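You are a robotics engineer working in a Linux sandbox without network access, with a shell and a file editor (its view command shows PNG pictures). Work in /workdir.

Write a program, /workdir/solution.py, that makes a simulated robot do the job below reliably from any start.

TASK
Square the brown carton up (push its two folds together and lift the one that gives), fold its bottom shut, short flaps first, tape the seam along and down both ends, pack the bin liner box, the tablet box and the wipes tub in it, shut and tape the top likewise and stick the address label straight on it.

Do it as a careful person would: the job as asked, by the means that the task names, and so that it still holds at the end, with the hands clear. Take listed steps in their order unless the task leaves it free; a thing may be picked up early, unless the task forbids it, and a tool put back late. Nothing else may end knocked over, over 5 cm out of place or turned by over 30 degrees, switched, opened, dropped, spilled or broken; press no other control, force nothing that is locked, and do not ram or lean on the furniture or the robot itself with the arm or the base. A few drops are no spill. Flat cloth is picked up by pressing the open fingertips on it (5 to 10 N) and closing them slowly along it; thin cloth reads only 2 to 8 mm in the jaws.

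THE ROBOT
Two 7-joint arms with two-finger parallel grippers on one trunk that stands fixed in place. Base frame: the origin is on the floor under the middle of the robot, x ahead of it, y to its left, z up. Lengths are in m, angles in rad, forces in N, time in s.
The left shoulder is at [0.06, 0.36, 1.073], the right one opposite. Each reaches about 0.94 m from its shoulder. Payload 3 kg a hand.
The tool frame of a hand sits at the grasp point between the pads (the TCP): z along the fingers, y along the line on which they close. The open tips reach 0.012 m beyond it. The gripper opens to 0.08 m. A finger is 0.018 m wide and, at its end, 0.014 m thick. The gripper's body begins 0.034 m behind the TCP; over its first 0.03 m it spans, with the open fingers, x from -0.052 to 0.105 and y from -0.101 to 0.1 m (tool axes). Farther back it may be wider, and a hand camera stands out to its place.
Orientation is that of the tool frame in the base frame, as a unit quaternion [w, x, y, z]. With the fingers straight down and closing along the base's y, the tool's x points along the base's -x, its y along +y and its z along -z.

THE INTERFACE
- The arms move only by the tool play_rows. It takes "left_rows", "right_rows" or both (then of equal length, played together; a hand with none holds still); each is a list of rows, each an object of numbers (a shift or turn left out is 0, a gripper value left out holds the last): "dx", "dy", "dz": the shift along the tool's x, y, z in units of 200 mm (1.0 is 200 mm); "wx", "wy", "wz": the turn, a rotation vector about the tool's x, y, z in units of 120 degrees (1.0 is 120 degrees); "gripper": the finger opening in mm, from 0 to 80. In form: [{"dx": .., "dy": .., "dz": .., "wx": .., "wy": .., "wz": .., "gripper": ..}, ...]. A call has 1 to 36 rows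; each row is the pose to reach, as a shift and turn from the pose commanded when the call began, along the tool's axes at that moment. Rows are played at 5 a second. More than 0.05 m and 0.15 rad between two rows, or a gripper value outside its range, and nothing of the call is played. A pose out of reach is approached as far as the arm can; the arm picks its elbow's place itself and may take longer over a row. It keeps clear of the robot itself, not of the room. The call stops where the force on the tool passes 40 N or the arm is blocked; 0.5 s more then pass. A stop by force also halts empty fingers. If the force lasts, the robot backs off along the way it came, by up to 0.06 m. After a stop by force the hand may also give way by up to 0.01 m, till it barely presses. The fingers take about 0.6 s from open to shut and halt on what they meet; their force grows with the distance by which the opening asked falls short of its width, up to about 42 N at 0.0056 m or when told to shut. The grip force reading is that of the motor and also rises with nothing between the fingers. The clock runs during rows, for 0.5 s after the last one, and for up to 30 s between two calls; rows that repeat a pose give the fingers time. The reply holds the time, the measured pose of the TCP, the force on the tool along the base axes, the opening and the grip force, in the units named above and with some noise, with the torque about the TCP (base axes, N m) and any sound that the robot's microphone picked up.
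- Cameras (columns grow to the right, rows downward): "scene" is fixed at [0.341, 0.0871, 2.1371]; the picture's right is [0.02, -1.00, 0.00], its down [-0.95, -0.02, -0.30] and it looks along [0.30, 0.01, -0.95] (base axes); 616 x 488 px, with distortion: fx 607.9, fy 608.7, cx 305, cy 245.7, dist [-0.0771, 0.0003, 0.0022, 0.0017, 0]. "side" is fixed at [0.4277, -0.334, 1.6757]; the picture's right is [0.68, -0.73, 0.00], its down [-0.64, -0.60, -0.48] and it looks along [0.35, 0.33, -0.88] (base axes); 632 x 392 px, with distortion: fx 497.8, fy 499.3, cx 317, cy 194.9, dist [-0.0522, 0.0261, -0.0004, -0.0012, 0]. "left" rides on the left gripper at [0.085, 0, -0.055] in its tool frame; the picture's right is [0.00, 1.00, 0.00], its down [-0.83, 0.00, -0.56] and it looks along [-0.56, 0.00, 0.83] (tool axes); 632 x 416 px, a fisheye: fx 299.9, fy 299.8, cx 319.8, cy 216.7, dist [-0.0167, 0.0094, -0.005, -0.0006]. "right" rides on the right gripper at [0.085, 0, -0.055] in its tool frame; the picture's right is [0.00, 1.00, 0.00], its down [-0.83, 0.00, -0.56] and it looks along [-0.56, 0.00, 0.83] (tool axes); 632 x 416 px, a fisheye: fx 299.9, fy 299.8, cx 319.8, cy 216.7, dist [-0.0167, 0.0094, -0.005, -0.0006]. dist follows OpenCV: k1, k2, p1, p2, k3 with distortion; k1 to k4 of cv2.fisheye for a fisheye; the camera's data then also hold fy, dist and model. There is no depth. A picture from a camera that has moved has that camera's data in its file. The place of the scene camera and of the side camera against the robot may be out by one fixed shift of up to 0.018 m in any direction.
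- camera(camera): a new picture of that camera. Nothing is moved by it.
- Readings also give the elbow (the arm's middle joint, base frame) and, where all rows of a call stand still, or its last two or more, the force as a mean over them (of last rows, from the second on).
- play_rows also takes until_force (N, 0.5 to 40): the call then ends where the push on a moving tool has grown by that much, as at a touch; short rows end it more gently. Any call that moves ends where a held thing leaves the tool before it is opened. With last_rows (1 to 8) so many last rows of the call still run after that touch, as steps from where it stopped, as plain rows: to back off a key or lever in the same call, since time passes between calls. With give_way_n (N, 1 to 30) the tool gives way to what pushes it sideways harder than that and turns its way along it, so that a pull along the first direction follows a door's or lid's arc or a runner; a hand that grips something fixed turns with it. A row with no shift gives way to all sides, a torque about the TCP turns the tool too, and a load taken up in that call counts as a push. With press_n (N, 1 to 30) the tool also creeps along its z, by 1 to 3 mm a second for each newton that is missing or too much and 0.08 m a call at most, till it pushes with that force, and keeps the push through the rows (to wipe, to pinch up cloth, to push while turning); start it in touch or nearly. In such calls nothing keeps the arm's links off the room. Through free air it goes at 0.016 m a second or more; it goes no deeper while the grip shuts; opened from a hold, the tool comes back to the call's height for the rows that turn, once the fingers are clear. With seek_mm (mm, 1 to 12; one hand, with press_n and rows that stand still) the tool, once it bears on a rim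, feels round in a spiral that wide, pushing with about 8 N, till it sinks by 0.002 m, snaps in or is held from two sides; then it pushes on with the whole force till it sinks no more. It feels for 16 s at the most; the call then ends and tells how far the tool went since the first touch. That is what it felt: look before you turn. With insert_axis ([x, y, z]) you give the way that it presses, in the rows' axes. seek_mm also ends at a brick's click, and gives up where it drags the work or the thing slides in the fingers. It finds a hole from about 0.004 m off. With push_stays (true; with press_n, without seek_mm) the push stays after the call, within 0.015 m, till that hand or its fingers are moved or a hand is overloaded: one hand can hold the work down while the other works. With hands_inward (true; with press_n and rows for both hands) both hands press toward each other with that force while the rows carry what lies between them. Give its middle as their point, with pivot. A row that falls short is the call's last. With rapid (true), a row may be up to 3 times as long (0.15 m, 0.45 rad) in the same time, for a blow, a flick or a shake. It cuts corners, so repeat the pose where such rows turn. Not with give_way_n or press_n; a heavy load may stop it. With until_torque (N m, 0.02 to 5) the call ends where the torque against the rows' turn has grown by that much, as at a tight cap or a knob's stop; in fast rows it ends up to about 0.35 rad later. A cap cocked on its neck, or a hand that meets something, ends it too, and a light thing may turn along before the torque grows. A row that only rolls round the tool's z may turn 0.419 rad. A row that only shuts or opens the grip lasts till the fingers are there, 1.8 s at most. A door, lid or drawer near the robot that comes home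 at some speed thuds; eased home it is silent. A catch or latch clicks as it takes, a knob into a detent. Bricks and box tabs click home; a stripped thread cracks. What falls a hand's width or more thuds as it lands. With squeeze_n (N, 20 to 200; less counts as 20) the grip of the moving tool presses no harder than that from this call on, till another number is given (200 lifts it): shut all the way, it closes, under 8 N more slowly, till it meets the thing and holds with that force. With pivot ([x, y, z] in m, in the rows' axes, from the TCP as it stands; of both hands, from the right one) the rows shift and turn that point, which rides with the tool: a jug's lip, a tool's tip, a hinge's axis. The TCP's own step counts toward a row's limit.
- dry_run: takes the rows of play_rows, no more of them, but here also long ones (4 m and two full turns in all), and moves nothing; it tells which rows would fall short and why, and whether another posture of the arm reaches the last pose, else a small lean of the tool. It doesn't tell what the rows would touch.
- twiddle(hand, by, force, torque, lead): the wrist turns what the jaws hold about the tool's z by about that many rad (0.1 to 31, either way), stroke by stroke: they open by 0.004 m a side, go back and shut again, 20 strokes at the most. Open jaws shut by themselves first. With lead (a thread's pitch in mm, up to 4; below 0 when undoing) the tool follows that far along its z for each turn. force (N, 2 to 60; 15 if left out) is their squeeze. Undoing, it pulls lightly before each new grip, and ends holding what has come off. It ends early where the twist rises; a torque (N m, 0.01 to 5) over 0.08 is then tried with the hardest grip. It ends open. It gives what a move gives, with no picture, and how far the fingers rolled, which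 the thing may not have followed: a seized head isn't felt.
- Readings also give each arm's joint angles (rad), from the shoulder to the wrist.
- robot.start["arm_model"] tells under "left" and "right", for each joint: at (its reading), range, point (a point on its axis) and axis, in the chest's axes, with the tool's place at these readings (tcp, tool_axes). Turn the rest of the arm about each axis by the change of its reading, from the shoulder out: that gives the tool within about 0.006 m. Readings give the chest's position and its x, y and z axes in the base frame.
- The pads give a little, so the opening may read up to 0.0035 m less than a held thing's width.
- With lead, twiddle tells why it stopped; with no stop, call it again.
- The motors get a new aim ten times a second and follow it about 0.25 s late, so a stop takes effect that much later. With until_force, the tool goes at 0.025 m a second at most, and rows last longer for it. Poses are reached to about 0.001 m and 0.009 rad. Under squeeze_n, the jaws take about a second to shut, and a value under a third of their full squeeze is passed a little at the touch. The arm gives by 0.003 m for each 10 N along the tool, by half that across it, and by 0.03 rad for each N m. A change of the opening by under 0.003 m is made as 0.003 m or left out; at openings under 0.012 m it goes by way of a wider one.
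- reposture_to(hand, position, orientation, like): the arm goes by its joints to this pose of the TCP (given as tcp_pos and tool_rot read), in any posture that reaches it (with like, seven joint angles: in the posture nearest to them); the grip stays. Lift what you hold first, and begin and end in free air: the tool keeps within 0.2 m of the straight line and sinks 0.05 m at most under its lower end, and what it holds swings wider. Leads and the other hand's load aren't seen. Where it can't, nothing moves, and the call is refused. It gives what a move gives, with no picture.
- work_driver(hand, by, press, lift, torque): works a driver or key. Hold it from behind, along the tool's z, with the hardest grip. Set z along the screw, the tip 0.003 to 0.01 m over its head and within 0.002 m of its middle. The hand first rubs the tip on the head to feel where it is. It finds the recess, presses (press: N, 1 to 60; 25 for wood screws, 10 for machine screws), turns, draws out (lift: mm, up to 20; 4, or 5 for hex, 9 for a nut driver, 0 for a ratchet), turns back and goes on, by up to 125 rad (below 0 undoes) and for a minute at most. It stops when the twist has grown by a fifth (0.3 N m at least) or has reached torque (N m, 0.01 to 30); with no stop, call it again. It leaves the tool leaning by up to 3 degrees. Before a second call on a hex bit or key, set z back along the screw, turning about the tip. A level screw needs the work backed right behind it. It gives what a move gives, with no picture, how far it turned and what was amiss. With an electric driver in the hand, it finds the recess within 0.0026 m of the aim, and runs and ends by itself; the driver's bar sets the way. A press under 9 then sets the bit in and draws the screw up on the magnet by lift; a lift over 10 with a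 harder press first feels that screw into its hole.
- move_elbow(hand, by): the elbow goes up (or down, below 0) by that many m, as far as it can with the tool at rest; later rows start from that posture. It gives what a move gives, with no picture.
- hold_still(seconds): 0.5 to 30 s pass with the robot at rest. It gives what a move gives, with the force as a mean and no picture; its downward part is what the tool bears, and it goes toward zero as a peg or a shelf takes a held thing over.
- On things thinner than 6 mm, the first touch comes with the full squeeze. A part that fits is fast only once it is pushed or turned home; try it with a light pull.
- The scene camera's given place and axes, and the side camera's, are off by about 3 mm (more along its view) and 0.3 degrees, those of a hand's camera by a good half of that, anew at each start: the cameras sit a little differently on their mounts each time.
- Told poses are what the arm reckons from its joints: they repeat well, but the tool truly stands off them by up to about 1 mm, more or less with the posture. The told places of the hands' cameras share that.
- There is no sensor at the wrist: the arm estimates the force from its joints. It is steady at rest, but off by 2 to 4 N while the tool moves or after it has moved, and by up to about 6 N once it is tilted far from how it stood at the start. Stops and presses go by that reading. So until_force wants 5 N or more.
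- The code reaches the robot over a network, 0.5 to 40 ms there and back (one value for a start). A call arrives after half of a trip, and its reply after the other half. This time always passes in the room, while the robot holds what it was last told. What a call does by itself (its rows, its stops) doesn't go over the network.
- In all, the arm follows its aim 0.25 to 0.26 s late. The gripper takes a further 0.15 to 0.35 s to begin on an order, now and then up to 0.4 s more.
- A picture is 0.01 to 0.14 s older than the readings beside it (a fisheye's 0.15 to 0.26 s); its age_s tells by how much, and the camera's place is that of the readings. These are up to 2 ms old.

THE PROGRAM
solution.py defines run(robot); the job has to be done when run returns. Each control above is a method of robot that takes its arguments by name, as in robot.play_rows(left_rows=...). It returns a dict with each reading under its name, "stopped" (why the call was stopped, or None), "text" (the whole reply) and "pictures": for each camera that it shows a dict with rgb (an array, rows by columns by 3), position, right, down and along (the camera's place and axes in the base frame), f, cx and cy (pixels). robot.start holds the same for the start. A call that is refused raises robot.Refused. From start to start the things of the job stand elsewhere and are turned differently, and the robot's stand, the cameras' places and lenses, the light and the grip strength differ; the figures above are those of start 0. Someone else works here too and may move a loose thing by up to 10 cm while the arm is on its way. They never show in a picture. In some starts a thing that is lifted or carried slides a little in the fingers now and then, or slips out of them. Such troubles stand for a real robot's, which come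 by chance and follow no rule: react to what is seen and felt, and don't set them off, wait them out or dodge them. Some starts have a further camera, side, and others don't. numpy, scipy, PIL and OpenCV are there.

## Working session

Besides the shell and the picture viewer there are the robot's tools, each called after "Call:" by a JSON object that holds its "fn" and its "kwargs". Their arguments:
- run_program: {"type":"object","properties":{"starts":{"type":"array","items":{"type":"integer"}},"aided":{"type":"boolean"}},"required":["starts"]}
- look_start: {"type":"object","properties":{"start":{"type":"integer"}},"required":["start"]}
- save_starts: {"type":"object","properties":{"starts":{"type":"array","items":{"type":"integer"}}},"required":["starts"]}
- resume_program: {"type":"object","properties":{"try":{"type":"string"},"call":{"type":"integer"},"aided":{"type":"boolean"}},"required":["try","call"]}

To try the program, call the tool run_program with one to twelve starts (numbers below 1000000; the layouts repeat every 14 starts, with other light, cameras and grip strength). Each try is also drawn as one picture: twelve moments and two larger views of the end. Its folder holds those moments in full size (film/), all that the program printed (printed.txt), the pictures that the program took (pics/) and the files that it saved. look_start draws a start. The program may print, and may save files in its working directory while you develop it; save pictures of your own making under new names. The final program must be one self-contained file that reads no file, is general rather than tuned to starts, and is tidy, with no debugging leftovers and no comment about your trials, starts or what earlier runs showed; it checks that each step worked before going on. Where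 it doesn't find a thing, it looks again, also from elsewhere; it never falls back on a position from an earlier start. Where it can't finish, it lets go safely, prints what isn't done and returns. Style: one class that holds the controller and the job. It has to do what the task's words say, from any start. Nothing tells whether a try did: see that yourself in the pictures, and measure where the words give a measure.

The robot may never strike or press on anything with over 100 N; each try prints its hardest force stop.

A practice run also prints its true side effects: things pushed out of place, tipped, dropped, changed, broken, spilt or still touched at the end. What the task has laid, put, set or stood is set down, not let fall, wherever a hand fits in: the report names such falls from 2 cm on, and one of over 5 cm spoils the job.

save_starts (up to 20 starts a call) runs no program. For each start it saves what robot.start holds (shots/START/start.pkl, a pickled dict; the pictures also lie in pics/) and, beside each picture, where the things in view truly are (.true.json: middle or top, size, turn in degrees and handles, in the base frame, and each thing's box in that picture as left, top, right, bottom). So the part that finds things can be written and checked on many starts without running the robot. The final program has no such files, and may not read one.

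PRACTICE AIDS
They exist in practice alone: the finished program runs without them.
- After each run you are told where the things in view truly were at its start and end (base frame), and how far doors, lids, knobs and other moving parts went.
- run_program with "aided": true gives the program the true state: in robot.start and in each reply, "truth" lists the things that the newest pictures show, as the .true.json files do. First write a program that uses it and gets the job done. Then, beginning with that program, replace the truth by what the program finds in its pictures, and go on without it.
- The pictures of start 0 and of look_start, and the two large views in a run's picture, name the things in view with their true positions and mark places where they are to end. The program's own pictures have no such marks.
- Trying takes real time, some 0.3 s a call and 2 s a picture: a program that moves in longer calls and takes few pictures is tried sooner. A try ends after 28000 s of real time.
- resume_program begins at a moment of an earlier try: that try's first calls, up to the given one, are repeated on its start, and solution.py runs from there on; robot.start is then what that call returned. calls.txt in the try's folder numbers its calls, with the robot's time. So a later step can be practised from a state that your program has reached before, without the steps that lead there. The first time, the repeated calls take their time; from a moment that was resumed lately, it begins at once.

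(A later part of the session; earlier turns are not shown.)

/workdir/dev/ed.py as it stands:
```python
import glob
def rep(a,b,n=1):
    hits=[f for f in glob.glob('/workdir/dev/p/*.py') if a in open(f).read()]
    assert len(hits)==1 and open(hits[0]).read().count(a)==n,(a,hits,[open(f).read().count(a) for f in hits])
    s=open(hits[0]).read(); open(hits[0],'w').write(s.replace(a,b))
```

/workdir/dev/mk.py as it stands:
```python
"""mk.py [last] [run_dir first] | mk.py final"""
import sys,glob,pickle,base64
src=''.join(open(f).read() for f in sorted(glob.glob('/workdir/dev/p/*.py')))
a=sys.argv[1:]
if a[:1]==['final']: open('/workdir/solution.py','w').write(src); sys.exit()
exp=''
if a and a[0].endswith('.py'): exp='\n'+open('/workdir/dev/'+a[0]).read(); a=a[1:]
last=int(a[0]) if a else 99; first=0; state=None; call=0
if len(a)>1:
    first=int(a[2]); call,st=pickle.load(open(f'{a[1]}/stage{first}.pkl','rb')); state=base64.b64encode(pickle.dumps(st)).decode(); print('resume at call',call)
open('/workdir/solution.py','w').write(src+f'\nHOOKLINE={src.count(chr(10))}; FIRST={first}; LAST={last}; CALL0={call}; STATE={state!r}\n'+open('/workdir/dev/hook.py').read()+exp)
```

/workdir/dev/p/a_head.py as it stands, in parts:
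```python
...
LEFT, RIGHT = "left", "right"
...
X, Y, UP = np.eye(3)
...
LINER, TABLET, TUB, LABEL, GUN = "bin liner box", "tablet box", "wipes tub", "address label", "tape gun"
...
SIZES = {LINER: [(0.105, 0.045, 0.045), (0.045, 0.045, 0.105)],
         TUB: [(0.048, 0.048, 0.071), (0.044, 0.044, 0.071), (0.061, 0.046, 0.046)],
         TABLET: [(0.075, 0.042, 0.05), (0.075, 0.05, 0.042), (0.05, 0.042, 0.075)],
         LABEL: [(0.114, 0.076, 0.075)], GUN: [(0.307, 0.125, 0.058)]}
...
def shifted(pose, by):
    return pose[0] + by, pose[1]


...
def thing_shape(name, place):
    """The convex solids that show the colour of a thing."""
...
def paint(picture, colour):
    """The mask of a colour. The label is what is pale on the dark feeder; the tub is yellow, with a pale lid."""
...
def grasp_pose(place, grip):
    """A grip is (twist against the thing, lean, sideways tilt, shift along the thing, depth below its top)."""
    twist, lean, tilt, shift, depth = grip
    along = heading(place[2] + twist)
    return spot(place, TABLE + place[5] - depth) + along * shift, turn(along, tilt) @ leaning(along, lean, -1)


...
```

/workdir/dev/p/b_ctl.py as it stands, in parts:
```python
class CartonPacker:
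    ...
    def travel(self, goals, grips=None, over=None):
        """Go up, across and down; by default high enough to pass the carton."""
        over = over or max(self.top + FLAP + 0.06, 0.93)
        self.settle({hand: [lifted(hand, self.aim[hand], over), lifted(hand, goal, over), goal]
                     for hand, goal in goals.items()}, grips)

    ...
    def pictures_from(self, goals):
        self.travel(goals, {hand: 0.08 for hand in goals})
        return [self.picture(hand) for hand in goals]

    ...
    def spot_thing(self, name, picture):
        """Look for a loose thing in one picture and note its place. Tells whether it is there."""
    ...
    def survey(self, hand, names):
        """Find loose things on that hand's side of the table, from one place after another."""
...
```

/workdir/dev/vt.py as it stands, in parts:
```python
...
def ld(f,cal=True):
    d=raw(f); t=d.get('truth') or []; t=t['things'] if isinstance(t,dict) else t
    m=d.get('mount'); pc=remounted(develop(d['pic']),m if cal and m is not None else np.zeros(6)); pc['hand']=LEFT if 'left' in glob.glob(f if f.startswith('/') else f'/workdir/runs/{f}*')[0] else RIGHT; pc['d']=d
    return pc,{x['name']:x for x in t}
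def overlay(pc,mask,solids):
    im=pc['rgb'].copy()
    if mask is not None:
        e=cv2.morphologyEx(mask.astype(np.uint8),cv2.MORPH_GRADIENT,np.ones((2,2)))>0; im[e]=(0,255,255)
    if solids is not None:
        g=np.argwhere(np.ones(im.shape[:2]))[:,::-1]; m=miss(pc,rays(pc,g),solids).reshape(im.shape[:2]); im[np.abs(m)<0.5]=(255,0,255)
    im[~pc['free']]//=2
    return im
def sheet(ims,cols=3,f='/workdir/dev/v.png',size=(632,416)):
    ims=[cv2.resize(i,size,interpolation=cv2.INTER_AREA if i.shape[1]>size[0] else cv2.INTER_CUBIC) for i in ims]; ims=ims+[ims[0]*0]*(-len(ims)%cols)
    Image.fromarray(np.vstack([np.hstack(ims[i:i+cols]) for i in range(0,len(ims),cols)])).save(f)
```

View /workdir/dev/v.png

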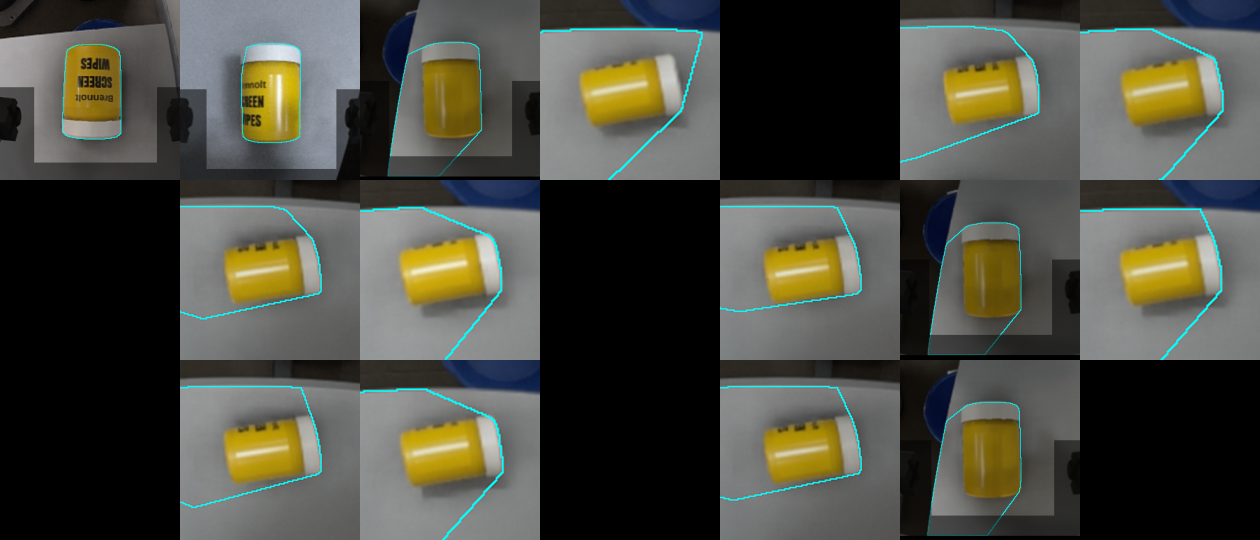

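```bash
cd /workdir/dev; cat > t.py <<'E'
from vt import *
ims=[]
for f in ('080_start88/c318','084_start90/c011','084_start90/c013','086_start114/c285'):
    pc,T=ld(f); t=T['wipes tub']['centre']; ims.append(overlay(pc,paint(pc,'tub'),thing_shape(TUB,np.r_[t[:2],0,SIZES[TUB][0]])))
sheet(ims,2)
E
python3 t.py; grep -A8 "^318 " ../runs/080_start88/log.txt | cut -c1-150
```

```text
318 pic left pick:747<pack:813
   SPOT wipes tub True [0.6124 0.3643 0.     0.048  0.048  0.071 ] sc 0.41 err [-8.6 32.3] -64.0 z0.785 tilt 0
319 t754 travel:582<pick:747  |l [612 365 884] F[-0.4 0.2 1.1] w80.0 g0 T[0.01 0.02 0.01] q[-0.1 0.3 0.1 2.2 -0.0 0.6 -0.5]
320 pic left pick:747<pack:813
   SPOT wipes tub True [0.6204 0.3237 0.     0.048  0.048  0.071 ] sc 0.37 err [-2.6 0.7] -64.0 z0.785 tilt 0
321 t757 travel:582<pick:747  |l [620 323 884] F[1.7 0.1 1.8] w80.0 g0 T[-0.17 0.16 -0.05] q[-0.1 0.3 0.1 2.2 -0.1 0.6 -0.4]
322 pic left pick:747<pack:813
   SPOT wipes tub True [  0.6199   0.3232 -30.       0.048    0.048    0.071 ] sc 0.21 err [-3.1 0.2] 86.0 z0.785 tilt 0
323 t759 pick:755<pack:813  |l [620 323 858] F[-1.7 0.2 1.3] w72.0 g0 T[0.12 -0.23 0.04] q[-0.1 0.4 0.2 2.2 -0.1 0.6 -0.4]
```

View /workdir/dev/v.png

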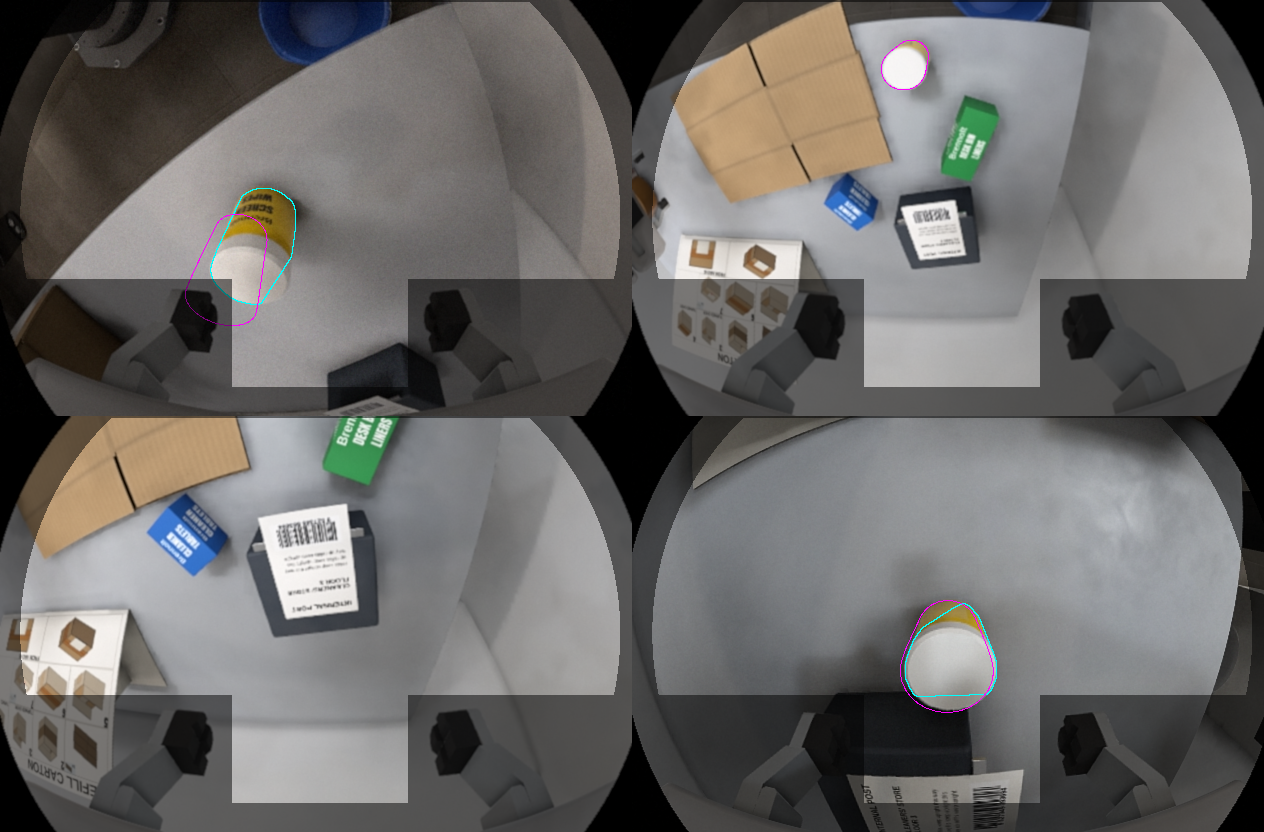

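```bash
cd /workdir/dev; cat > e1.py <<'E'
from ed import rep
rep('''            picture, = self.pictures_from({LEFT: shifted(grasp_pose(place, grip), UP * 0.07)})
            if not self.spot_thing(name, picture):
                self.survey(LEFT, [name])
                continue
''','''            view = {LEFT: shifted(grasp_pose(place, grip), UP * 0.07)}
            if not self.spot_thing(name, *self.pictures_from(view)):
                self.survey(LEFT, [name])
                self.travel(view)
''')
E
python3 e1.py; python3 mk.py
```

```text
(no output)
```

Call:
{"fn": "run_program", "kwargs": {"starts": [113,116,117,118,119,120,121,122,123,124], "aided": true}}

```text
start 113: the program ran to its end; ended at 1005 s after 421 calls; force stops 0; side effects: none; picture: runs/088_start113/film.png
truly, at the start (base frame, m): brown carton middle [0.74, 0.025, 0.752], turned -90.0 degrees; bin liner box middle [0.655, 0.329, 0.772], turned 119.0 degrees; brown carton inside top [0.695, 0.025, 0.828], turned -90.0 degrees; tablet box middle [0.798, 0.194, 0.775], turned -126.0 degrees; wipes tub middle [0.719, 0.227, 0.785], turned 177.0 degrees; address label middle [0.875, 0.31, 0.825], turned -90.0 degrees; brown carton back bottom flap middle [0.651, -0.125, 0.761], turned to 0.0 degrees (shut 90.0, open 0.0); brown carton back wall middle [0.74, -0.125, 0.761], turned to 178.0 degrees (shut 90.0, open 0.0); red tape gun middle [0.749, -0.386, 0.779], turned 10.0 degrees; brown carton back top flap middle [0.829, -0.125, 0.761], turned to 0.0 degrees (shut 90.0, open 0.0); brown carton front bottom flap middle [0.651, 0.025, 0.752], turned to 0.0 degrees (shut 90.0, open 0.0); brown carton left bottom flap middle [0.655, 0.06, 0.758], turned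 to 0.0 degrees (shut 90.0, open 0.0); brown carton left wall middle [0.74, 0.06, 0.758], turned to 2.0 degrees (shut 90.0, open 0.0); brown carton front top flap middle [0.829, 0.025, 0.752], turned to 0.0 degrees (shut 90.0, open 0.0); brown carton left top flap middle [0.825, 0.06, 0.758], turned to 0.0 degrees (shut 90.0, open 0.0)
truly, at the end (base frame, m): brown carton middle [0.666, -0.173, 0.802], turned -178.0 degrees; bin liner box middle [0.599, -0.11, 0.78], turned -88.0 degrees; brown carton inside top [0.664, -0.096, 0.758], turned -178.0 degrees; tablet box middle [0.675, -0.122, 0.778], turned 91.0 degrees; wipes tub middle [0.661, -0.053, 0.789], turned -91.0 degrees; address label middle [0.655, -0.059, 0.855], turned -88.0 degrees; brown carton back top flap middle [0.661, -0.057, 0.853], turned to 90.0 degrees (shut 90.0, open 0.0); brown carton front top flap middle [0.665, -0.135, 0.853], turned to 89.8 degrees (shut 90.0, open 0.0); brown carton back wall middle [0.66, -0.019, 0.802], turned to 90.9 degrees (shut 90.0, open 0.0); brown carton right top flap middle [0.589, -0.098, 0.849], turned to 89.7 degrees (shut 90.0, open 0.0); brown carton left top flap middle [0.736, -0.095, 0.849], turned to 89.7 degrees (shut 90.0, open 0.0); red tape gun middle [0.752, -0.382, 0.779], turned 12.0 degrees; brown carton right wall middle [0.551, -0.099, 0.802], turned to 89.1 degrees (shut 90.0, open 0.0); brown carton left wall middle [0.775, -0.093, 0.802], turned to 89.1 degrees (shut 90.0, open 0.0); brown carton back bottom flap middle [0.661, -0.057, 0.752], turned to 90.0 degrees (shut 90.0, open 0.0); brown carton front bottom flap middle [0.665, -0.135, 0.752], turned to 90.0 degrees (shut 90.0, open 0.0)
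truly, parts that move: brown carton back bottom flap turns from 90 (shut) to 0 (open) degrees: 0 at the start, -73.9 to 90.3 on the way, 90 at the end; brown carton back wall turns from 90 (shut) to 0 (open) degrees: 178 at the start, 45.7 to 178 on the way, 90.9 at the end; brown carton back top flap turns from 90 (shut) to 0 (open) degrees: 0 at the start, -73.3 to 90.3 on the way, 90 at the end; brown carton front bottom flap turns from 90 (shut) to 0 (open) degrees: 0 at the start, -74.4 to 90.2 on the way, 90 at the end; brown carton left bottom flap turns from 90 (shut) to 0 (open) degrees: 0 at the start, -0.9 to 107.4 on the way, 89.7 at the end; brown carton left wall turns from 90 (shut) to 0 (open) degrees: 2 at the start, 2 to 134.3 on the way, 89.1 at the end; brown carton front top flap turns from 90 (shut) to 0 (open) degrees: 0 at the start, -74.3 to 90.2 on the way, 89.8 at the end; brown carton left top flap turns from 90 (shut) to 0 (open) degrees: 0 at the start, 0 to 106.6 on the way, 89.7 at the end
trouble in taping the top : the tape gun has twisted in the jaws
The carton is packed, taped and labelled.

start 116: the program ran to its end; ended at 963 s after 402 calls; force stops 0; side effects: none; picture: runs/088_start116/film.png
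truly, at the start (base frame, m): brown carton middle [0.739, 0.019, 0.752], turned -110.0 degrees; bin liner box middle [0.675, 0.335, 0.772], turned 75.0 degrees; brown carton inside top [0.697, 0.035, 0.828], turned -110.0 degrees; tablet box middle [0.761, 0.21, 0.775], turned -21.0 degrees; wipes tub middle [0.634, 0.221, 0.785], turned -86.0 degrees; address label middle [0.88, 0.338, 0.825], turned -78.0 degrees; brown carton right bottom flap middle [0.595, -0.125, 0.754], turned to -0.0 degrees (shut 90.0, open 0.0); brown carton back bottom flap middle [0.604, -0.091, 0.761], turned to 0.0 degrees (shut 90.0, open 0.0); brown carton back wall middle [0.687, -0.122, 0.761], turned to 178.0 degrees (shut 90.0, open 0.0); brown carton back top flap middle [0.771, -0.152, 0.761], turned to 0.0 degrees (shut 90.0, open 0.0); brown carton front bottom flap middle [0.655, 0.05, 0.752], turned to 0.0 degrees (shut 90.0, open 0.0); brown carton left bottom flap middle [0.671, 0.081, 0.758], turned to 0.0 degrees (shut 90.0, open 0.0); red tape gun middle [0.752, -0.346, 0.779], turned -7.0 degrees; brown carton left wall middle [0.751, 0.052, 0.758], turned to 2.0 degrees (shut 90.0, open 0.0); brown carton front top flap middle [0.822, -0.011, 0.752], turned to 0.0 degrees (shut 90.0, open 0.0); brown carton left top flap middle [0.83, 0.023, 0.758], turned to 0.0 degrees (shut 90.0, open 0.0)
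truly, at the end (base frame, m): brown carton middle [0.662, -0.112, 0.802], turned 180.0 degrees; bin liner box middle [0.601, -0.048, 0.78], turned 89.0 degrees; brown carton inside top [0.662, -0.035, 0.758], turned 180.0 degrees; tablet box middle [0.674, -0.065, 0.778], turned -90.0 degrees; wipes tub middle [0.664, 0.007, 0.789], turned 4.0 degrees; address label middle [0.653, 0.0, 0.855], turned -90.0 degrees; brown carton front top flap middle [0.662, -0.074, 0.853], turned to 90.2 degrees (shut 90.0, open 0.0); brown carton back top flap middle [0.662, 0.004, 0.853], turned to 90.2 degrees (shut 90.0, open 0.0); brown carton back wall middle [0.663, 0.042, 0.802], turned to 90.1 degrees (shut 90.0, open 0.0); brown carton right top flap middle [0.589, -0.035, 0.849], turned to 89.9 degrees (shut 90.0, open 0.0); brown carton left top flap middle [0.736, -0.035, 0.849], turned to 89.9 degrees (shut 90.0, open 0.0); brown carton front bottom flap middle [0.662, -0.074, 0.752], turned to 90.0 degrees (shut 90.0, open 0.0); brown carton right wall middle [0.55, -0.034, 0.802], turned to 89.9 degrees (shut 90.0, open 0.0); brown carton left wall middle [0.774, -0.035, 0.802], turned to 89.9 degrees (shut 90.0, open 0.0); brown carton back bottom flap middle [0.662, 0.004, 0.752], turned to 90.0 degrees (shut 90.0, open 0.0); red tape gun middle [0.755, -0.346, 0.779], turned -6.0 degrees
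truly, parts that move: brown carton right bottom flap turns from 90 (shut) to 0 (open) degrees: -0 at the start, -0 to 108 on the way, 89.7 at the end; brown carton back bottom flap turns from 90 (shut) to 0 (open) degrees: 0 at the start, -74.6 to 90.3 on the way, 90 at the end; brown carton back wall turns from 90 (shut) to 0 (open) degrees: 178 at the start, 45 to 178 on the way, 90.1 at the end; brown carton back top flap turns from 90 (shut) to 0 (open) degrees: 0 at the start, -74.1 to 90.3 on the way, 90.2 at the end; brown carton front bottom flap turns from 90 (shut) to 0 (open) degrees: 0 at the start, -75.4 to 90.3 on the way, 90 at the end; brown carton left bottom flap turns from 90 (shut) to 0 (open) degrees: 0 at the start, 0 to 107.7 on the way, 89.7 at the end; brown carton left wall turns from 90 (shut) to 0 (open) degrees: 2 at the start, 2 to 135 on the way, 89.9 at the end; brown carton front top flap turns from 90 (shut) to 0 (open) degrees: 0 at the start, -74.3 to 90.3 on the way, 90.2 at the end
The carton is packed, taped and labelled.

start 117: the program ran to its end; ended at 1161 s after 483 calls; force stops 0; side effects: none; picture: runs/088_start117/film.png
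truly, at the start (base frame, m): brown carton middle [0.705, 0.005, 0.752], turned -93.0 degrees; bin liner box middle [0.695, 0.293, 0.772], turned 153.0 degrees; brown carton inside top [0.661, 0.008, 0.828], turned -93.0 degrees; tablet box middle [0.928, 0.144, 0.775], turned 61.0 degrees; wipes tub middle [0.607, 0.204, 0.785], turned -92.0 degrees; address label middle [0.857, 0.331, 0.825], turned -60.0 degrees; brown carton back bottom flap middle [0.608, -0.14, 0.761], turned to 0.0 degrees (shut 90.0, open 0.0); brown carton back wall middle [0.697, -0.145, 0.761], turned to 178.0 degrees (shut 90.0, open 0.0); brown carton right bottom flap middle [0.61, -0.175, 0.754], turned to -0.0 degrees (shut 90.0, open 0.0); brown carton right wall middle [0.695, -0.18, 0.754], turned to 2.0 degrees (shut 90.0, open 0.0); brown carton back top flap middle [0.786, -0.15, 0.761], turned to 0.0 degrees (shut 90.0, open 0.0); brown carton right top flap middle [0.78, -0.184, 0.754], turned to -0.0 degrees (shut 90.0, open 0.0); brown carton front bottom flap middle [0.617, 0.01, 0.752], turned to 0.0 degrees (shut 90.0, open 0.0); brown carton left bottom flap middle [0.623, 0.045, 0.758], turned to 0.0 degrees (shut 90.0, open 0.0); brown carton left wall middle [0.707, 0.04, 0.758], turned to 2.0 degrees (shut 90.0, open 0.0); brown carton front top flap middle [0.794, 0.0, 0.752], turned to 0.0 degrees (shut 90.0, open 0.0)
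truly, at the end (base frame, m): brown carton middle [0.668, -0.135, 0.802], turned -178.0 degrees; bin liner box middle [0.601, -0.07, 0.78], turned 92.0 degrees; brown carton inside top [0.665, -0.058, 0.758], turned -178.0 degrees; tablet box middle [0.675, -0.084, 0.778], turned 91.0 degrees; wipes tub middle [0.662, -0.015, 0.789], turned -1.0 degrees; address label middle [0.655, -0.021, 0.855], turned -88.0 degrees; red tape gun middle [0.753, -0.416, 0.779], turned 26.0 degrees; brown carton back top flap middle [0.661, -0.02, 0.853], turned to 90.2 degrees (shut 90.0, open 0.0); brown carton back wall middle [0.66, 0.019, 0.802], turned to 91.2 degrees (shut 90.0, open 0.0); brown carton left top flap middle [0.737, -0.056, 0.849], turned to 89.9 degrees (shut 90.0, open 0.0); brown carton right top flap middle [0.59, -0.06, 0.849], turned to 89.9 degrees (shut 90.0, open 0.0); brown carton front top flap middle [0.666, -0.097, 0.853], turned to 90.2 degrees (shut 90.0, open 0.0); brown carton left wall middle [0.776, -0.054, 0.802], turned to 88.8 degrees (shut 90.0, open 0.0); brown carton back bottom flap middle [0.661, -0.02, 0.752], turned to 90.0 degrees (shut 90.0, open 0.0); brown carton right wall middle [0.552, -0.062, 0.802], turned to 88.8 degrees (shut 90.0, open 0.0); brown carton left bottom flap middle [0.737, -0.056, 0.755], turned to 89.7 degrees (shut 90.0, open 0.0)
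truly, parts that move: brown carton back bottom flap turns from 90 (shut) to 0 (open) degrees: 0 at the start, -74.3 to 90.3 on the way, 90 at the end; brown carton back wall turns from 90 (shut) to 0 (open) degrees: 178 at the start, 45.5 to 178 on the way, 91.2 at the end; brown carton right bottom flap turns from 90 (shut) to 0 (open) degrees: -0 at the start, -0 to 107.3 on the way, 89.7 at the end; brown carton right wall turns from 90 (shut) to 0 (open) degrees: 2 at the start, 2 to 134.5 on the way, 88.8 at the end; brown carton back top flap turns from 90 (shut) to 0 (open) degrees: 0 at the start, -74.4 to 90.3 on the way, 90.2 at the end; brown carton right top flap turns from 90 (shut) to 0 (open) degrees: -0 at the start, -0 to 107.2 on the way, 89.9 at the end; brown carton front bottom flap turns from 90 (shut) to 0 (open) degrees: 0 at the start, -74.3 to 90.3 on the way, 90 at the end; brown carton left bottom flap turns from 90 (shut) to 0 (open) degrees: 0 at the start, 0 to 107 on the way, 89.7 at the end
trouble in packing the goods : the arm was stopped: stopped in row 5 (left hand): the held thing left the tool; the commanded pose is now the
trouble in taping the top : the arm was stopped: stopped in row 36 (right hand): the held thing left the tool; the commanded pose is now t
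The carton is packed, taped and labelled.

start 118: the program ran to its end; ended at 931 s after 380 calls; force stops 0; side effects: none; picture: runs/088_start118/film.png
truly, at the start (base frame, m): brown carton middle [0.646, 0.1, 0.752], turned -79.0 degrees; bin liner box middle [0.703, 0.341, 0.772], turned 162.0 degrees; brown carton inside top [0.603, 0.092, 0.828], turned -79.0 degrees; tablet box middle [0.812, 0.156, 0.775], turned -143.0 degrees; wipes tub middle [0.591, 0.268, 0.785], turned -71.0 degrees; address label middle [0.832, 0.295, 0.825], turned -81.0 degrees; brown carton back bottom flap middle [0.587, -0.063, 0.761], turned to 0.0 degrees (shut 90.0, open 0.0); brown carton right bottom flap middle [0.597, -0.097, 0.754], turned to -0.0 degrees (shut 90.0, open 0.0); brown carton back wall middle [0.674, -0.047, 0.761], turned to 178.0 degrees (shut 90.0, open 0.0); brown carton right wall middle [0.681, -0.082, 0.754], turned to 2.0 degrees (shut 90.0, open 0.0); brown carton back top flap middle [0.762, -0.03, 0.761], turned to 0.0 degrees (shut 90.0, open 0.0); brown carton front bottom flap middle [0.559, 0.084, 0.752], turned to 0.0 degrees (shut 90.0, open 0.0); brown carton left bottom flap middle [0.556, 0.119, 0.758], turned to 0.0 degrees (shut 90.0, open 0.0); brown carton left wall middle [0.64, 0.135, 0.758], turned to 2.0 degrees (shut 90.0, open 0.0); brown carton front top flap middle [0.734, 0.117, 0.752], turned to 0.0 degrees (shut 90.0, open 0.0); brown carton left top flap middle [0.723, 0.151, 0.758], turned to 0.0 degrees (shut 90.0, open 0.0)
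truly, at the end (base frame, m): brown carton middle [0.667, -0.166, 0.802], turned -178.0 degrees; bin liner box middle [0.6, -0.103, 0.78], turned 92.0 degrees; brown carton inside top [0.664, -0.089, 0.758], turned -178.0 degrees; tablet box middle [0.676, -0.116, 0.778], turned 92.0 degrees; wipes tub middle [0.661, -0.046, 0.789], turned 21.0 degrees; address label middle [0.653, -0.054, 0.855], turned -88.0 degrees; brown carton back top flap middle [0.66, -0.051, 0.853], turned to 90.2 degrees (shut 90.0, open 0.0); brown carton front top flap middle [0.665, -0.128, 0.853], turned to 90.2 degrees (shut 90.0, open 0.0); brown carton back wall middle [0.659, -0.012, 0.802], turned to 91.0 degrees (shut 90.0, open 0.0); brown carton right top flap middle [0.589, -0.091, 0.849], turned to 89.9 degrees (shut 90.0, open 0.0); brown carton left top flap middle [0.737, -0.087, 0.849], turned to 89.9 degrees (shut 90.0, open 0.0); brown carton right wall middle [0.551, -0.093, 0.802], turned to 89.0 degrees (shut 90.0, open 0.0); brown carton left wall middle [0.775, -0.085, 0.802], turned to 89.0 degrees (shut 90.0, open 0.0); brown carton back bottom flap middle [0.66, -0.051, 0.752], turned to 90.0 degrees (shut 90.0, open 0.0); brown carton front bottom flap middle [0.665, -0.128, 0.752], turned to 90.0 degrees (shut 90.0, open 0.0); brown carton left bottom flap middle [0.737, -0.087, 0.755], turned to 89.7 degrees (shut 90.0, open 0.0)
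truly, parts that move: brown carton back bottom flap turns from 90 (shut) to 0 (open) degrees: 0 at the start, -73.9 to 90.3 on the way, 90 at the end; brown carton right bottom flap turns from 90 (shut) to 0 (open) degrees: -0 at the start, -0 to 107.5 on the way, 89.7 at the end; brown carton back wall turns from 90 (shut) to 0 (open) degrees: 178 at the start, 45.6 to 178 on the way, 91 at the end; brown carton right wall turns from 90 (shut) to 0 (open) degrees: 2 at the start, 2 to 134.4 on the way, 89 at the end; brown carton back top flap turns from 90 (shut) to 0 (open) degrees: 0 at the start, -74.3 to 90.3 on the way, 90.2 at the end; brown carton front bottom flap turns from 90 (shut) to 0 (open) degrees: 0 at the start, -74.3 to 90.3 on the way, 90 at the end; brown carton left bottom flap turns from 90 (shut) to 0 (open) degrees: 0 at the start, 0 to 107.3 on the way, 89.7 at the end; brown carton left wall turns from 90 (shut) to 0 (open) degrees: 2 at the start, 2 to 134.4 on the way, 89 at the end
The carton is packed, taped and labelled.

start 119: the program ran to its end; ended at 933 s after 388 calls; force stops 0; side effects: none; picture: runs/088_start119/film.png
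truly, at the start (base frame, m): brown carton middle [0.722, 0.032, 0.752], turned -96.0 degrees; bin liner box middle [0.742, 0.263, 0.772], turned -175.0 degrees; brown carton inside top [0.678, 0.037, 0.828], turned -96.0 degrees; tablet box middle [0.892, 0.251, 0.775], turned 127.0 degrees; wipes tub middle [0.637, 0.224, 0.785], turned 139.0 degrees; address label middle [0.775, 0.393, 0.825], turned -63.0 degrees; brown carton back bottom flap middle [0.617, -0.107, 0.761], turned to 0.0 degrees (shut 90.0, open 0.0); brown carton right bottom flap middle [0.618, -0.143, 0.754], turned to -0.0 degrees (shut 90.0, open 0.0); brown carton back wall middle [0.706, -0.117, 0.761], turned to 178.0 degrees (shut 90.0, open 0.0); brown carton right wall middle [0.702, -0.152, 0.754], turned to 2.0 degrees (shut 90.0, open 0.0); brown carton front bottom flap middle [0.634, 0.042, 0.752], turned to 0.0 degrees (shut 90.0, open 0.0); brown carton left bottom flap middle [0.641, 0.076, 0.758], turned to 0.0 degrees (shut 90.0, open 0.0); brown carton back top flap middle [0.794, -0.127, 0.761], turned to 0.0 degrees (shut 90.0, open 0.0); brown carton right top flap middle [0.786, -0.161, 0.754], turned to -0.0 degrees (shut 90.0, open 0.0); brown carton left wall middle [0.726, 0.067, 0.758], turned to 2.0 degrees (shut 90.0, open 0.0); label feeder middle [0.798, 0.405, 0.787], turned -63.0 degrees
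truly, at the end (base frame, m): brown carton middle [0.666, -0.134, 0.802], turned -179.0 degrees; bin liner box middle [0.601, -0.07, 0.78], turned 92.0 degrees; brown carton inside top [0.664, -0.057, 0.758], turned -179.0 degrees; tablet box middle [0.675, -0.083, 0.778], turned -88.0 degrees; wipes tub middle [0.663, -0.016, 0.789], turned -130.0 degrees; address label middle [0.654, -0.02, 0.855], turned -88.0 degrees; brown carton front top flap middle [0.665, -0.096, 0.853], turned to 90.2 degrees (shut 90.0, open 0.0); brown carton back top flap middle [0.661, -0.018, 0.853], turned to 90.2 degrees (shut 90.0, open 0.0); brown carton back wall middle [0.66, 0.02, 0.802], turned to 90.7 degrees (shut 90.0, open 0.0); brown carton right top flap middle [0.589, -0.059, 0.849], turned to 89.9 degrees (shut 90.0, open 0.0); brown carton left top flap middle [0.736, -0.055, 0.849], turned to 89.9 degrees (shut 90.0, open 0.0); brown carton right wall middle [0.551, -0.06, 0.802], turned to 89.3 degrees (shut 90.0, open 0.0); brown carton front bottom flap middle [0.665, -0.096, 0.752], turned to 90.0 degrees (shut 90.0, open 0.0); brown carton left wall middle [0.775, -0.054, 0.802], turned to 89.3 degrees (shut 90.0, open 0.0); brown carton back bottom flap middle [0.661, -0.018, 0.752], turned to 90.0 degrees (shut 90.0, open 0.0); brown carton right bottom flap middle [0.589, -0.059, 0.755], turned to 89.7 degrees (shut 90.0, open 0.0)
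truly, parts that move: brown carton back bottom flap turns from 90 (shut) to 0 (open) degrees: 0 at the start, -74.7 to 90.3 on the way, 90 at the end; brown carton right bottom flap turns from 90 (shut) to 0 (open) degrees: -0 at the start, -0 to 108 on the way, 89.7 at the end; brown carton back wall turns from 90 (shut) to 0 (open) degrees: 178 at the start, 45.5 to 178 on the way, 90.7 at the end; brown carton right wall turns from 90 (shut) to 0 (open) degrees: 2 at the start, 2 to 134.5 on the way, 89.3 at the end; brown carton front bottom flap turns from 90 (shut) to 0 (open) degrees: 0 at the start, -73.7 to 90.3 on the way, 90 at the end; brown carton left bottom flap turns from 90 (shut) to 0 (open) degrees: 0 at the start, 0 to 107.4 on the way, 89.7 at the end; brown carton back top flap turns from 90 (shut) to 0 (open) degrees: 0 at the start, -74.8 to 90.3 on the way, 90.2 at the end; brown carton right top flap turns from 90 (shut) to 0 (open) degrees: -0 at the start, -0 to 106.7 on the way, 89.9 at the end
The carton is packed, taped and labelled.

start 120: the program ran to its end; ended at 902 s after 367 calls; force stops 0; side effects: none; picture: runs/088_start120/film.png
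truly, at the start (base frame, m): brown carton middle [0.653, 0.035, 0.752], turned -91.0 degrees; bin liner box middle [0.627, 0.339, 0.772], turned -10.0 degrees; brown carton inside top [0.608, 0.035, 0.828], turned -91.0 degrees; tablet box middle [0.71, 0.445, 0.775], turned -8.0 degrees; wipes tub middle [0.618, 0.255, 0.785], turned -163.0 degrees; address label middle [0.791, 0.294, 0.825], turned -88.0 degrees; brown carton back wall middle [0.65, -0.115, 0.761], turned to 178.0 degrees (shut 90.0, open 0.0); brown carton right wall middle [0.65, -0.15, 0.754], turned to 2.0 degrees (shut 90.0, open 0.0); brown carton back top flap middle [0.739, -0.116, 0.761], turned to 0.0 degrees (shut 90.0, open 0.0); brown carton right top flap middle [0.735, -0.151, 0.754], turned to -0.0 degrees (shut 90.0, open 0.0); brown carton back bottom flap middle [0.562, -0.114, 0.761], turned to 0.0 degrees (shut 90.0, open 0.0); brown carton right bottom flap middle [0.565, -0.149, 0.754], turned to -0.0 degrees (shut 90.0, open 0.0); brown carton front top flap middle [0.741, 0.033, 0.752], turned to 0.0 degrees (shut 90.0, open 0.0); brown carton left wall middle [0.653, 0.07, 0.758], turned to 2.0 degrees (shut 90.0, open 0.0); brown carton front bottom flap middle [0.564, 0.036, 0.752], turned to 0.0 degrees (shut 90.0, open 0.0); brown carton left top flap middle [0.738, 0.069, 0.758], turned to 0.0 degrees (shut 90.0, open 0.0)
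truly, at the end (base frame, m): brown carton middle [0.669, -0.116, 0.802], turned -177.0 degrees; bin liner box middle [0.602, -0.056, 0.78], turned -86.0 degrees; brown carton inside top [0.665, -0.04, 0.758], turned -177.0 degrees; tablet box middle [0.676, -0.066, 0.778], turned -87.0 degrees; wipes tub middle [0.663, 0.0, 0.789], turned -130.0 degrees; address label middle [0.655, -0.005, 0.855], turned -87.0 degrees; brown carton back top flap middle [0.661, -0.001, 0.853], turned to 90.2 degrees (shut 90.0, open 0.0); brown carton front top flap middle [0.667, -0.078, 0.853], turned to 90.2 degrees (shut 90.0, open 0.0); brown carton back wall middle [0.659, 0.037, 0.802], turned to 91.0 degrees (shut 90.0, open 0.0); brown carton right top flap middle [0.59, -0.043, 0.849], turned to 89.9 degrees (shut 90.0, open 0.0); brown carton left top flap middle [0.737, -0.036, 0.849], turned to 89.9 degrees (shut 90.0, open 0.0); brown carton right wall middle [0.552, -0.045, 0.802], turned to 89.0 degrees (shut 90.0, open 0.0); brown carton left wall middle [0.776, -0.034, 0.802], turned to 89.0 degrees (shut 90.0, open 0.0); brown carton back bottom flap middle [0.661, -0.001, 0.752], turned to 90.0 degrees (shut 90.0, open 0.0); brown carton front bottom flap middle [0.667, -0.078, 0.752], turned to 90.0 degrees (shut 90.0, open 0.0); brown carton right bottom flap middle [0.59, -0.043, 0.755], turned to 89.7 degrees (shut 90.0, open 0.0)
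truly, parts that move: brown carton back wall turns from 90 (shut) to 0 (open) degrees: 178 at the start, 45.8 to 178 on the way, 91 at the end; brown carton right wall turns from 90 (shut) to 0 (open) degrees: 2 at the start, 2 to 134.2 on the way, 89 at the end; brown carton back top flap turns from 90 (shut) to 0 (open) degrees: 0 at the start, -73.9 to 90.3 on the way, 90.2 at the end; brown carton right top flap turns from 90 (shut) to 0 (open) degrees: -0 at the start, -0 to 107.2 on the way, 89.9 at the end; brown carton back bottom flap turns from 90 (shut) to 0 (open) degrees: 0 at the start, -74.7 to 90.3 on the way, 90 at the end; brown carton right bottom flap turns from 90 (shut) to 0 (open) degrees: -0 at the start, -0 to 107.2 on the way, 89.7 at the end; brown carton front top flap turns from 90 (shut) to 0 (open) degrees: 0 at the start, -73.6 to 90.3 on the way, 90.2 at the end; brown carton left wall turns from 90 (shut) to 0 (open) degrees: 2 at the start, 2 to 134.2 on the way, 89 at the end
The carton is packed, taped and labelled.

start 121: the program ran to its end; ended at 926 s after 390 calls; force stops 0; side effects: none; picture: runs/088_start121/film.png
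truly, at the start (base frame, m): brown carton middle [0.732, -0.021, 0.752], turned -92.0 degrees; bin liner box middle [0.76, 0.286, 0.772], turned -50.0 degrees; brown carton inside top [0.688, -0.019, 0.828], turned -92.0 degrees; tablet box middle [0.76, 0.159, 0.775], turned 72.0 degrees; wipes tub middle [0.586, 0.172, 0.785], turned -101.0 degrees; address label middle [0.935, 0.221, 0.825], turned -111.0 degrees; brown carton back bottom flap middle [0.637, -0.167, 0.761], turned to 0.0 degrees (shut 90.0, open 0.0); brown carton back wall middle [0.726, -0.171, 0.761], turned to 178.0 degrees (shut 90.0, open 0.0); brown carton front bottom flap middle [0.644, -0.017, 0.752], turned to 0.0 degrees (shut 90.0, open 0.0); brown carton back top flap middle [0.815, -0.175, 0.761], turned to 0.0 degrees (shut 90.0, open 0.0); brown carton left bottom flap middle [0.649, 0.017, 0.758], turned to 0.0 degrees (shut 90.0, open 0.0); brown carton left wall middle [0.734, 0.014, 0.758], turned to 2.0 degrees (shut 90.0, open 0.0); brown carton front top flap middle [0.821, -0.025, 0.752], turned to 0.0 degrees (shut 90.0, open 0.0); brown carton left top flap middle [0.819, 0.01, 0.758], turned to 0.0 degrees (shut 90.0, open 0.0)
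truly, at the end (base frame, m): brown carton middle [0.668, -0.132, 0.802], turned -179.0 degrees; bin liner box middle [0.602, -0.068, 0.78], turned 91.0 degrees; brown carton inside top [0.667, -0.055, 0.758], turned -179.0 degrees; tablet box middle [0.677, -0.084, 0.778], turned 91.0 degrees; wipes tub middle [0.663, -0.013, 0.789], turned -9.0 degrees; address label middle [0.66, -0.022, 0.855], turned -89.0 degrees; brown carton front top flap middle [0.667, -0.094, 0.853], turned to 90.2 degrees (shut 90.0, open 0.0); brown carton back top flap middle [0.663, -0.017, 0.853], turned to 90.2 degrees (shut 90.0, open 0.0); brown carton back wall middle [0.663, 0.022, 0.802], turned to 91.2 degrees (shut 90.0, open 0.0); brown carton right top flap middle [0.592, -0.056, 0.849], turned to 89.9 degrees (shut 90.0, open 0.0); brown carton left top flap middle [0.739, -0.055, 0.849], turned to 89.9 degrees (shut 90.0, open 0.0); brown carton right wall middle [0.553, -0.057, 0.802], turned to 88.8 degrees (shut 90.0, open 0.0); brown carton back bottom flap middle [0.663, -0.017, 0.752], turned to 90.0 degrees (shut 90.0, open 0.0); brown carton front bottom flap middle [0.667, -0.094, 0.752], turned to 90.0 degrees (shut 90.0, open 0.0); brown carton left wall middle [0.777, -0.054, 0.802], turned to 88.8 degrees (shut 90.0, open 0.0); brown carton left bottom flap middle [0.739, -0.055, 0.755], turned to 89.7 degrees (shut 90.0, open 0.0)
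truly, parts that move: brown carton back bottom flap turns from 90 (shut) to 0 (open) degrees: 0 at the start, -73.7 to 90.3 on the way, 90 at the end; brown carton back wall turns from 90 (shut) to 0 (open) degrees: 178 at the start, 45.2 to 178 on the way, 91.2 at the end; brown carton front bottom flap turns from 90 (shut) to 0 (open) degrees: 0 at the start, -73.8 to 90.3 on the way, 90 at the end; brown carton back top flap turns from 90 (shut) to 0 (open) degrees: 0 at the start, -74.3 to 90.3 on the way, 90.2 at the end; brown carton left bottom flap turns from 90 (shut) to 0 (open) degrees: 0 at the start, 0 to 106.8 on the way, 89.7 at the end; brown carton left wall turns from 90 (shut) to 0 (open) degrees: 2 at the start, 2 to 134.8 on the way, 88.8 at the end; brown carton front top flap turns from 90 (shut) to 0 (open) degrees: 0 at the start, -73.6 to 90.3 on the way, 90.2 at the end; brown carton left top flap turns from 90 (shut) to 0 (open) degrees: 0 at the start, 0 to 107 on the way, 89.9 at the end
The carton is packed, taped and labelled.

start 122: the program ran to its end; ended at 933 s after 395 calls; force stops 0; side effects: none; picture: runs/088_start122/film.png
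truly, at the start (base frame, m): brown carton middle [0.668, -0.026, 0.752], turned -93.0 degrees; bin liner box middle [0.742, 0.334, 0.772], turned -53.0 degrees; brown carton inside top [0.623, -0.024, 0.828], turned -93.0 degrees; tablet box middle [0.717, 0.171, 0.775], turned -47.0 degrees; wipes tub middle [0.622, 0.192, 0.785], turned -139.0 degrees; address label middle [0.851, 0.253, 0.825], turned -91.0 degrees; brown carton back wall middle [0.66, -0.176, 0.761], turned to 178.0 degrees (shut 90.0, open 0.0); brown carton back bottom flap middle [0.571, -0.171, 0.761], turned to 0.0 degrees (shut 90.0, open 0.0); brown carton right wall middle [0.658, -0.211, 0.754], turned to 2.0 degrees (shut 90.0, open 0.0); brown carton back top flap middle [0.748, -0.181, 0.761], turned to 0.0 degrees (shut 90.0, open 0.0); brown carton right bottom flap middle [0.573, -0.207, 0.754], turned to -0.0 degrees (shut 90.0, open 0.0); brown carton right top flap middle [0.743, -0.216, 0.754], turned to -0.0 degrees (shut 90.0, open 0.0); brown carton left wall middle [0.67, 0.009, 0.758], turned to 2.0 degrees (shut 90.0, open 0.0); brown carton front bottom flap middle [0.579, -0.022, 0.752], turned to 0.0 degrees (shut 90.0, open 0.0); brown carton front top flap middle [0.756, -0.031, 0.752], turned to 0.0 degrees (shut 90.0, open 0.0); brown carton left bottom flap middle [0.585, 0.013, 0.758], turned to 0.0 degrees (shut 90.0, open 0.0)
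truly, at the end (base frame, m): brown carton middle [0.668, -0.133, 0.802], turned -178.0 degrees; bin liner box middle [0.6, -0.073, 0.78], turned 93.0 degrees; brown carton inside top [0.665, -0.057, 0.758], turned -178.0 degrees; tablet box middle [0.676, -0.086, 0.778], turned 93.0 degrees; wipes tub middle [0.663, -0.014, 0.789], turned -47.0 degrees; address label middle [0.657, -0.021, 0.855], turned -87.0 degrees; brown carton front top flap middle [0.666, -0.095, 0.853], turned to 90.2 degrees (shut 90.0, open 0.0); brown carton back top flap middle [0.661, -0.018, 0.853], turned to 90.2 degrees (shut 90.0, open 0.0); brown carton back wall middle [0.66, 0.02, 0.802], turned to 90.7 degrees (shut 90.0, open 0.0); brown carton right top flap middle [0.59, -0.059, 0.849], turned to 89.9 degrees (shut 90.0, open 0.0); brown carton left top flap middle [0.737, -0.054, 0.849], turned to 89.9 degrees (shut 90.0, open 0.0); brown carton right wall middle [0.552, -0.061, 0.802], turned to 89.3 degrees (shut 90.0, open 0.0); brown carton left wall middle [0.776, -0.052, 0.802], turned to 89.3 degrees (shut 90.0, open 0.0); brown carton front bottom flap middle [0.666, -0.095, 0.752], turned to 90.0 degrees (shut 90.0, open 0.0); brown carton back bottom flap middle [0.661, -0.018, 0.752], turned to 90.0 degrees (shut 90.0, open 0.0); brown carton right bottom flap middle [0.59, -0.059, 0.755], turned to 89.7 degrees (shut 90.0, open 0.0)
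truly, parts that move: brown carton back wall turns from 90 (shut) to 0 (open) degrees: 178 at the start, 45.4 to 178 on the way, 90.7 at the end; brown carton back bottom flap turns from 90 (shut) to 0 (open) degrees: 0 at the start, -74 to 90.3 on the way, 90 at the end; brown carton right wall turns from 90 (shut) to 0 (open) degrees: 2 at the start, 2 to 134.6 on the way, 89.3 at the end; brown carton back top flap turns from 90 (shut) to 0 (open) degrees: 0 at the start, -73.6 to 90.3 on the way, 90.2 at the end; brown carton right bottom flap turns from 90 (shut) to 0 (open) degrees: -0 at the start, -0 to 108 on the way, 89.7 at the end; brown carton right top flap turns from 90 (shut) to 0 (open) degrees: -0 at the start, -0.4 to 107.1 on the way, 89.9 at the end; brown carton left wall turns from 90 (shut) to 0 (open) degrees: 2 at the start, 2 to 134.6 on the way, 89.3 at the end; brown carton front bottom flap turns from 90 (shut) to 0 (open) degrees: 0 at the start, -74.5 to 90.3 on the way, 90 at the end
The carton is packed, taped and labelled.

start 123: the program ran to its end; ended at 863 s after 356 calls; force stops 0; side effects: none; picture: runs/088_start123/film.png
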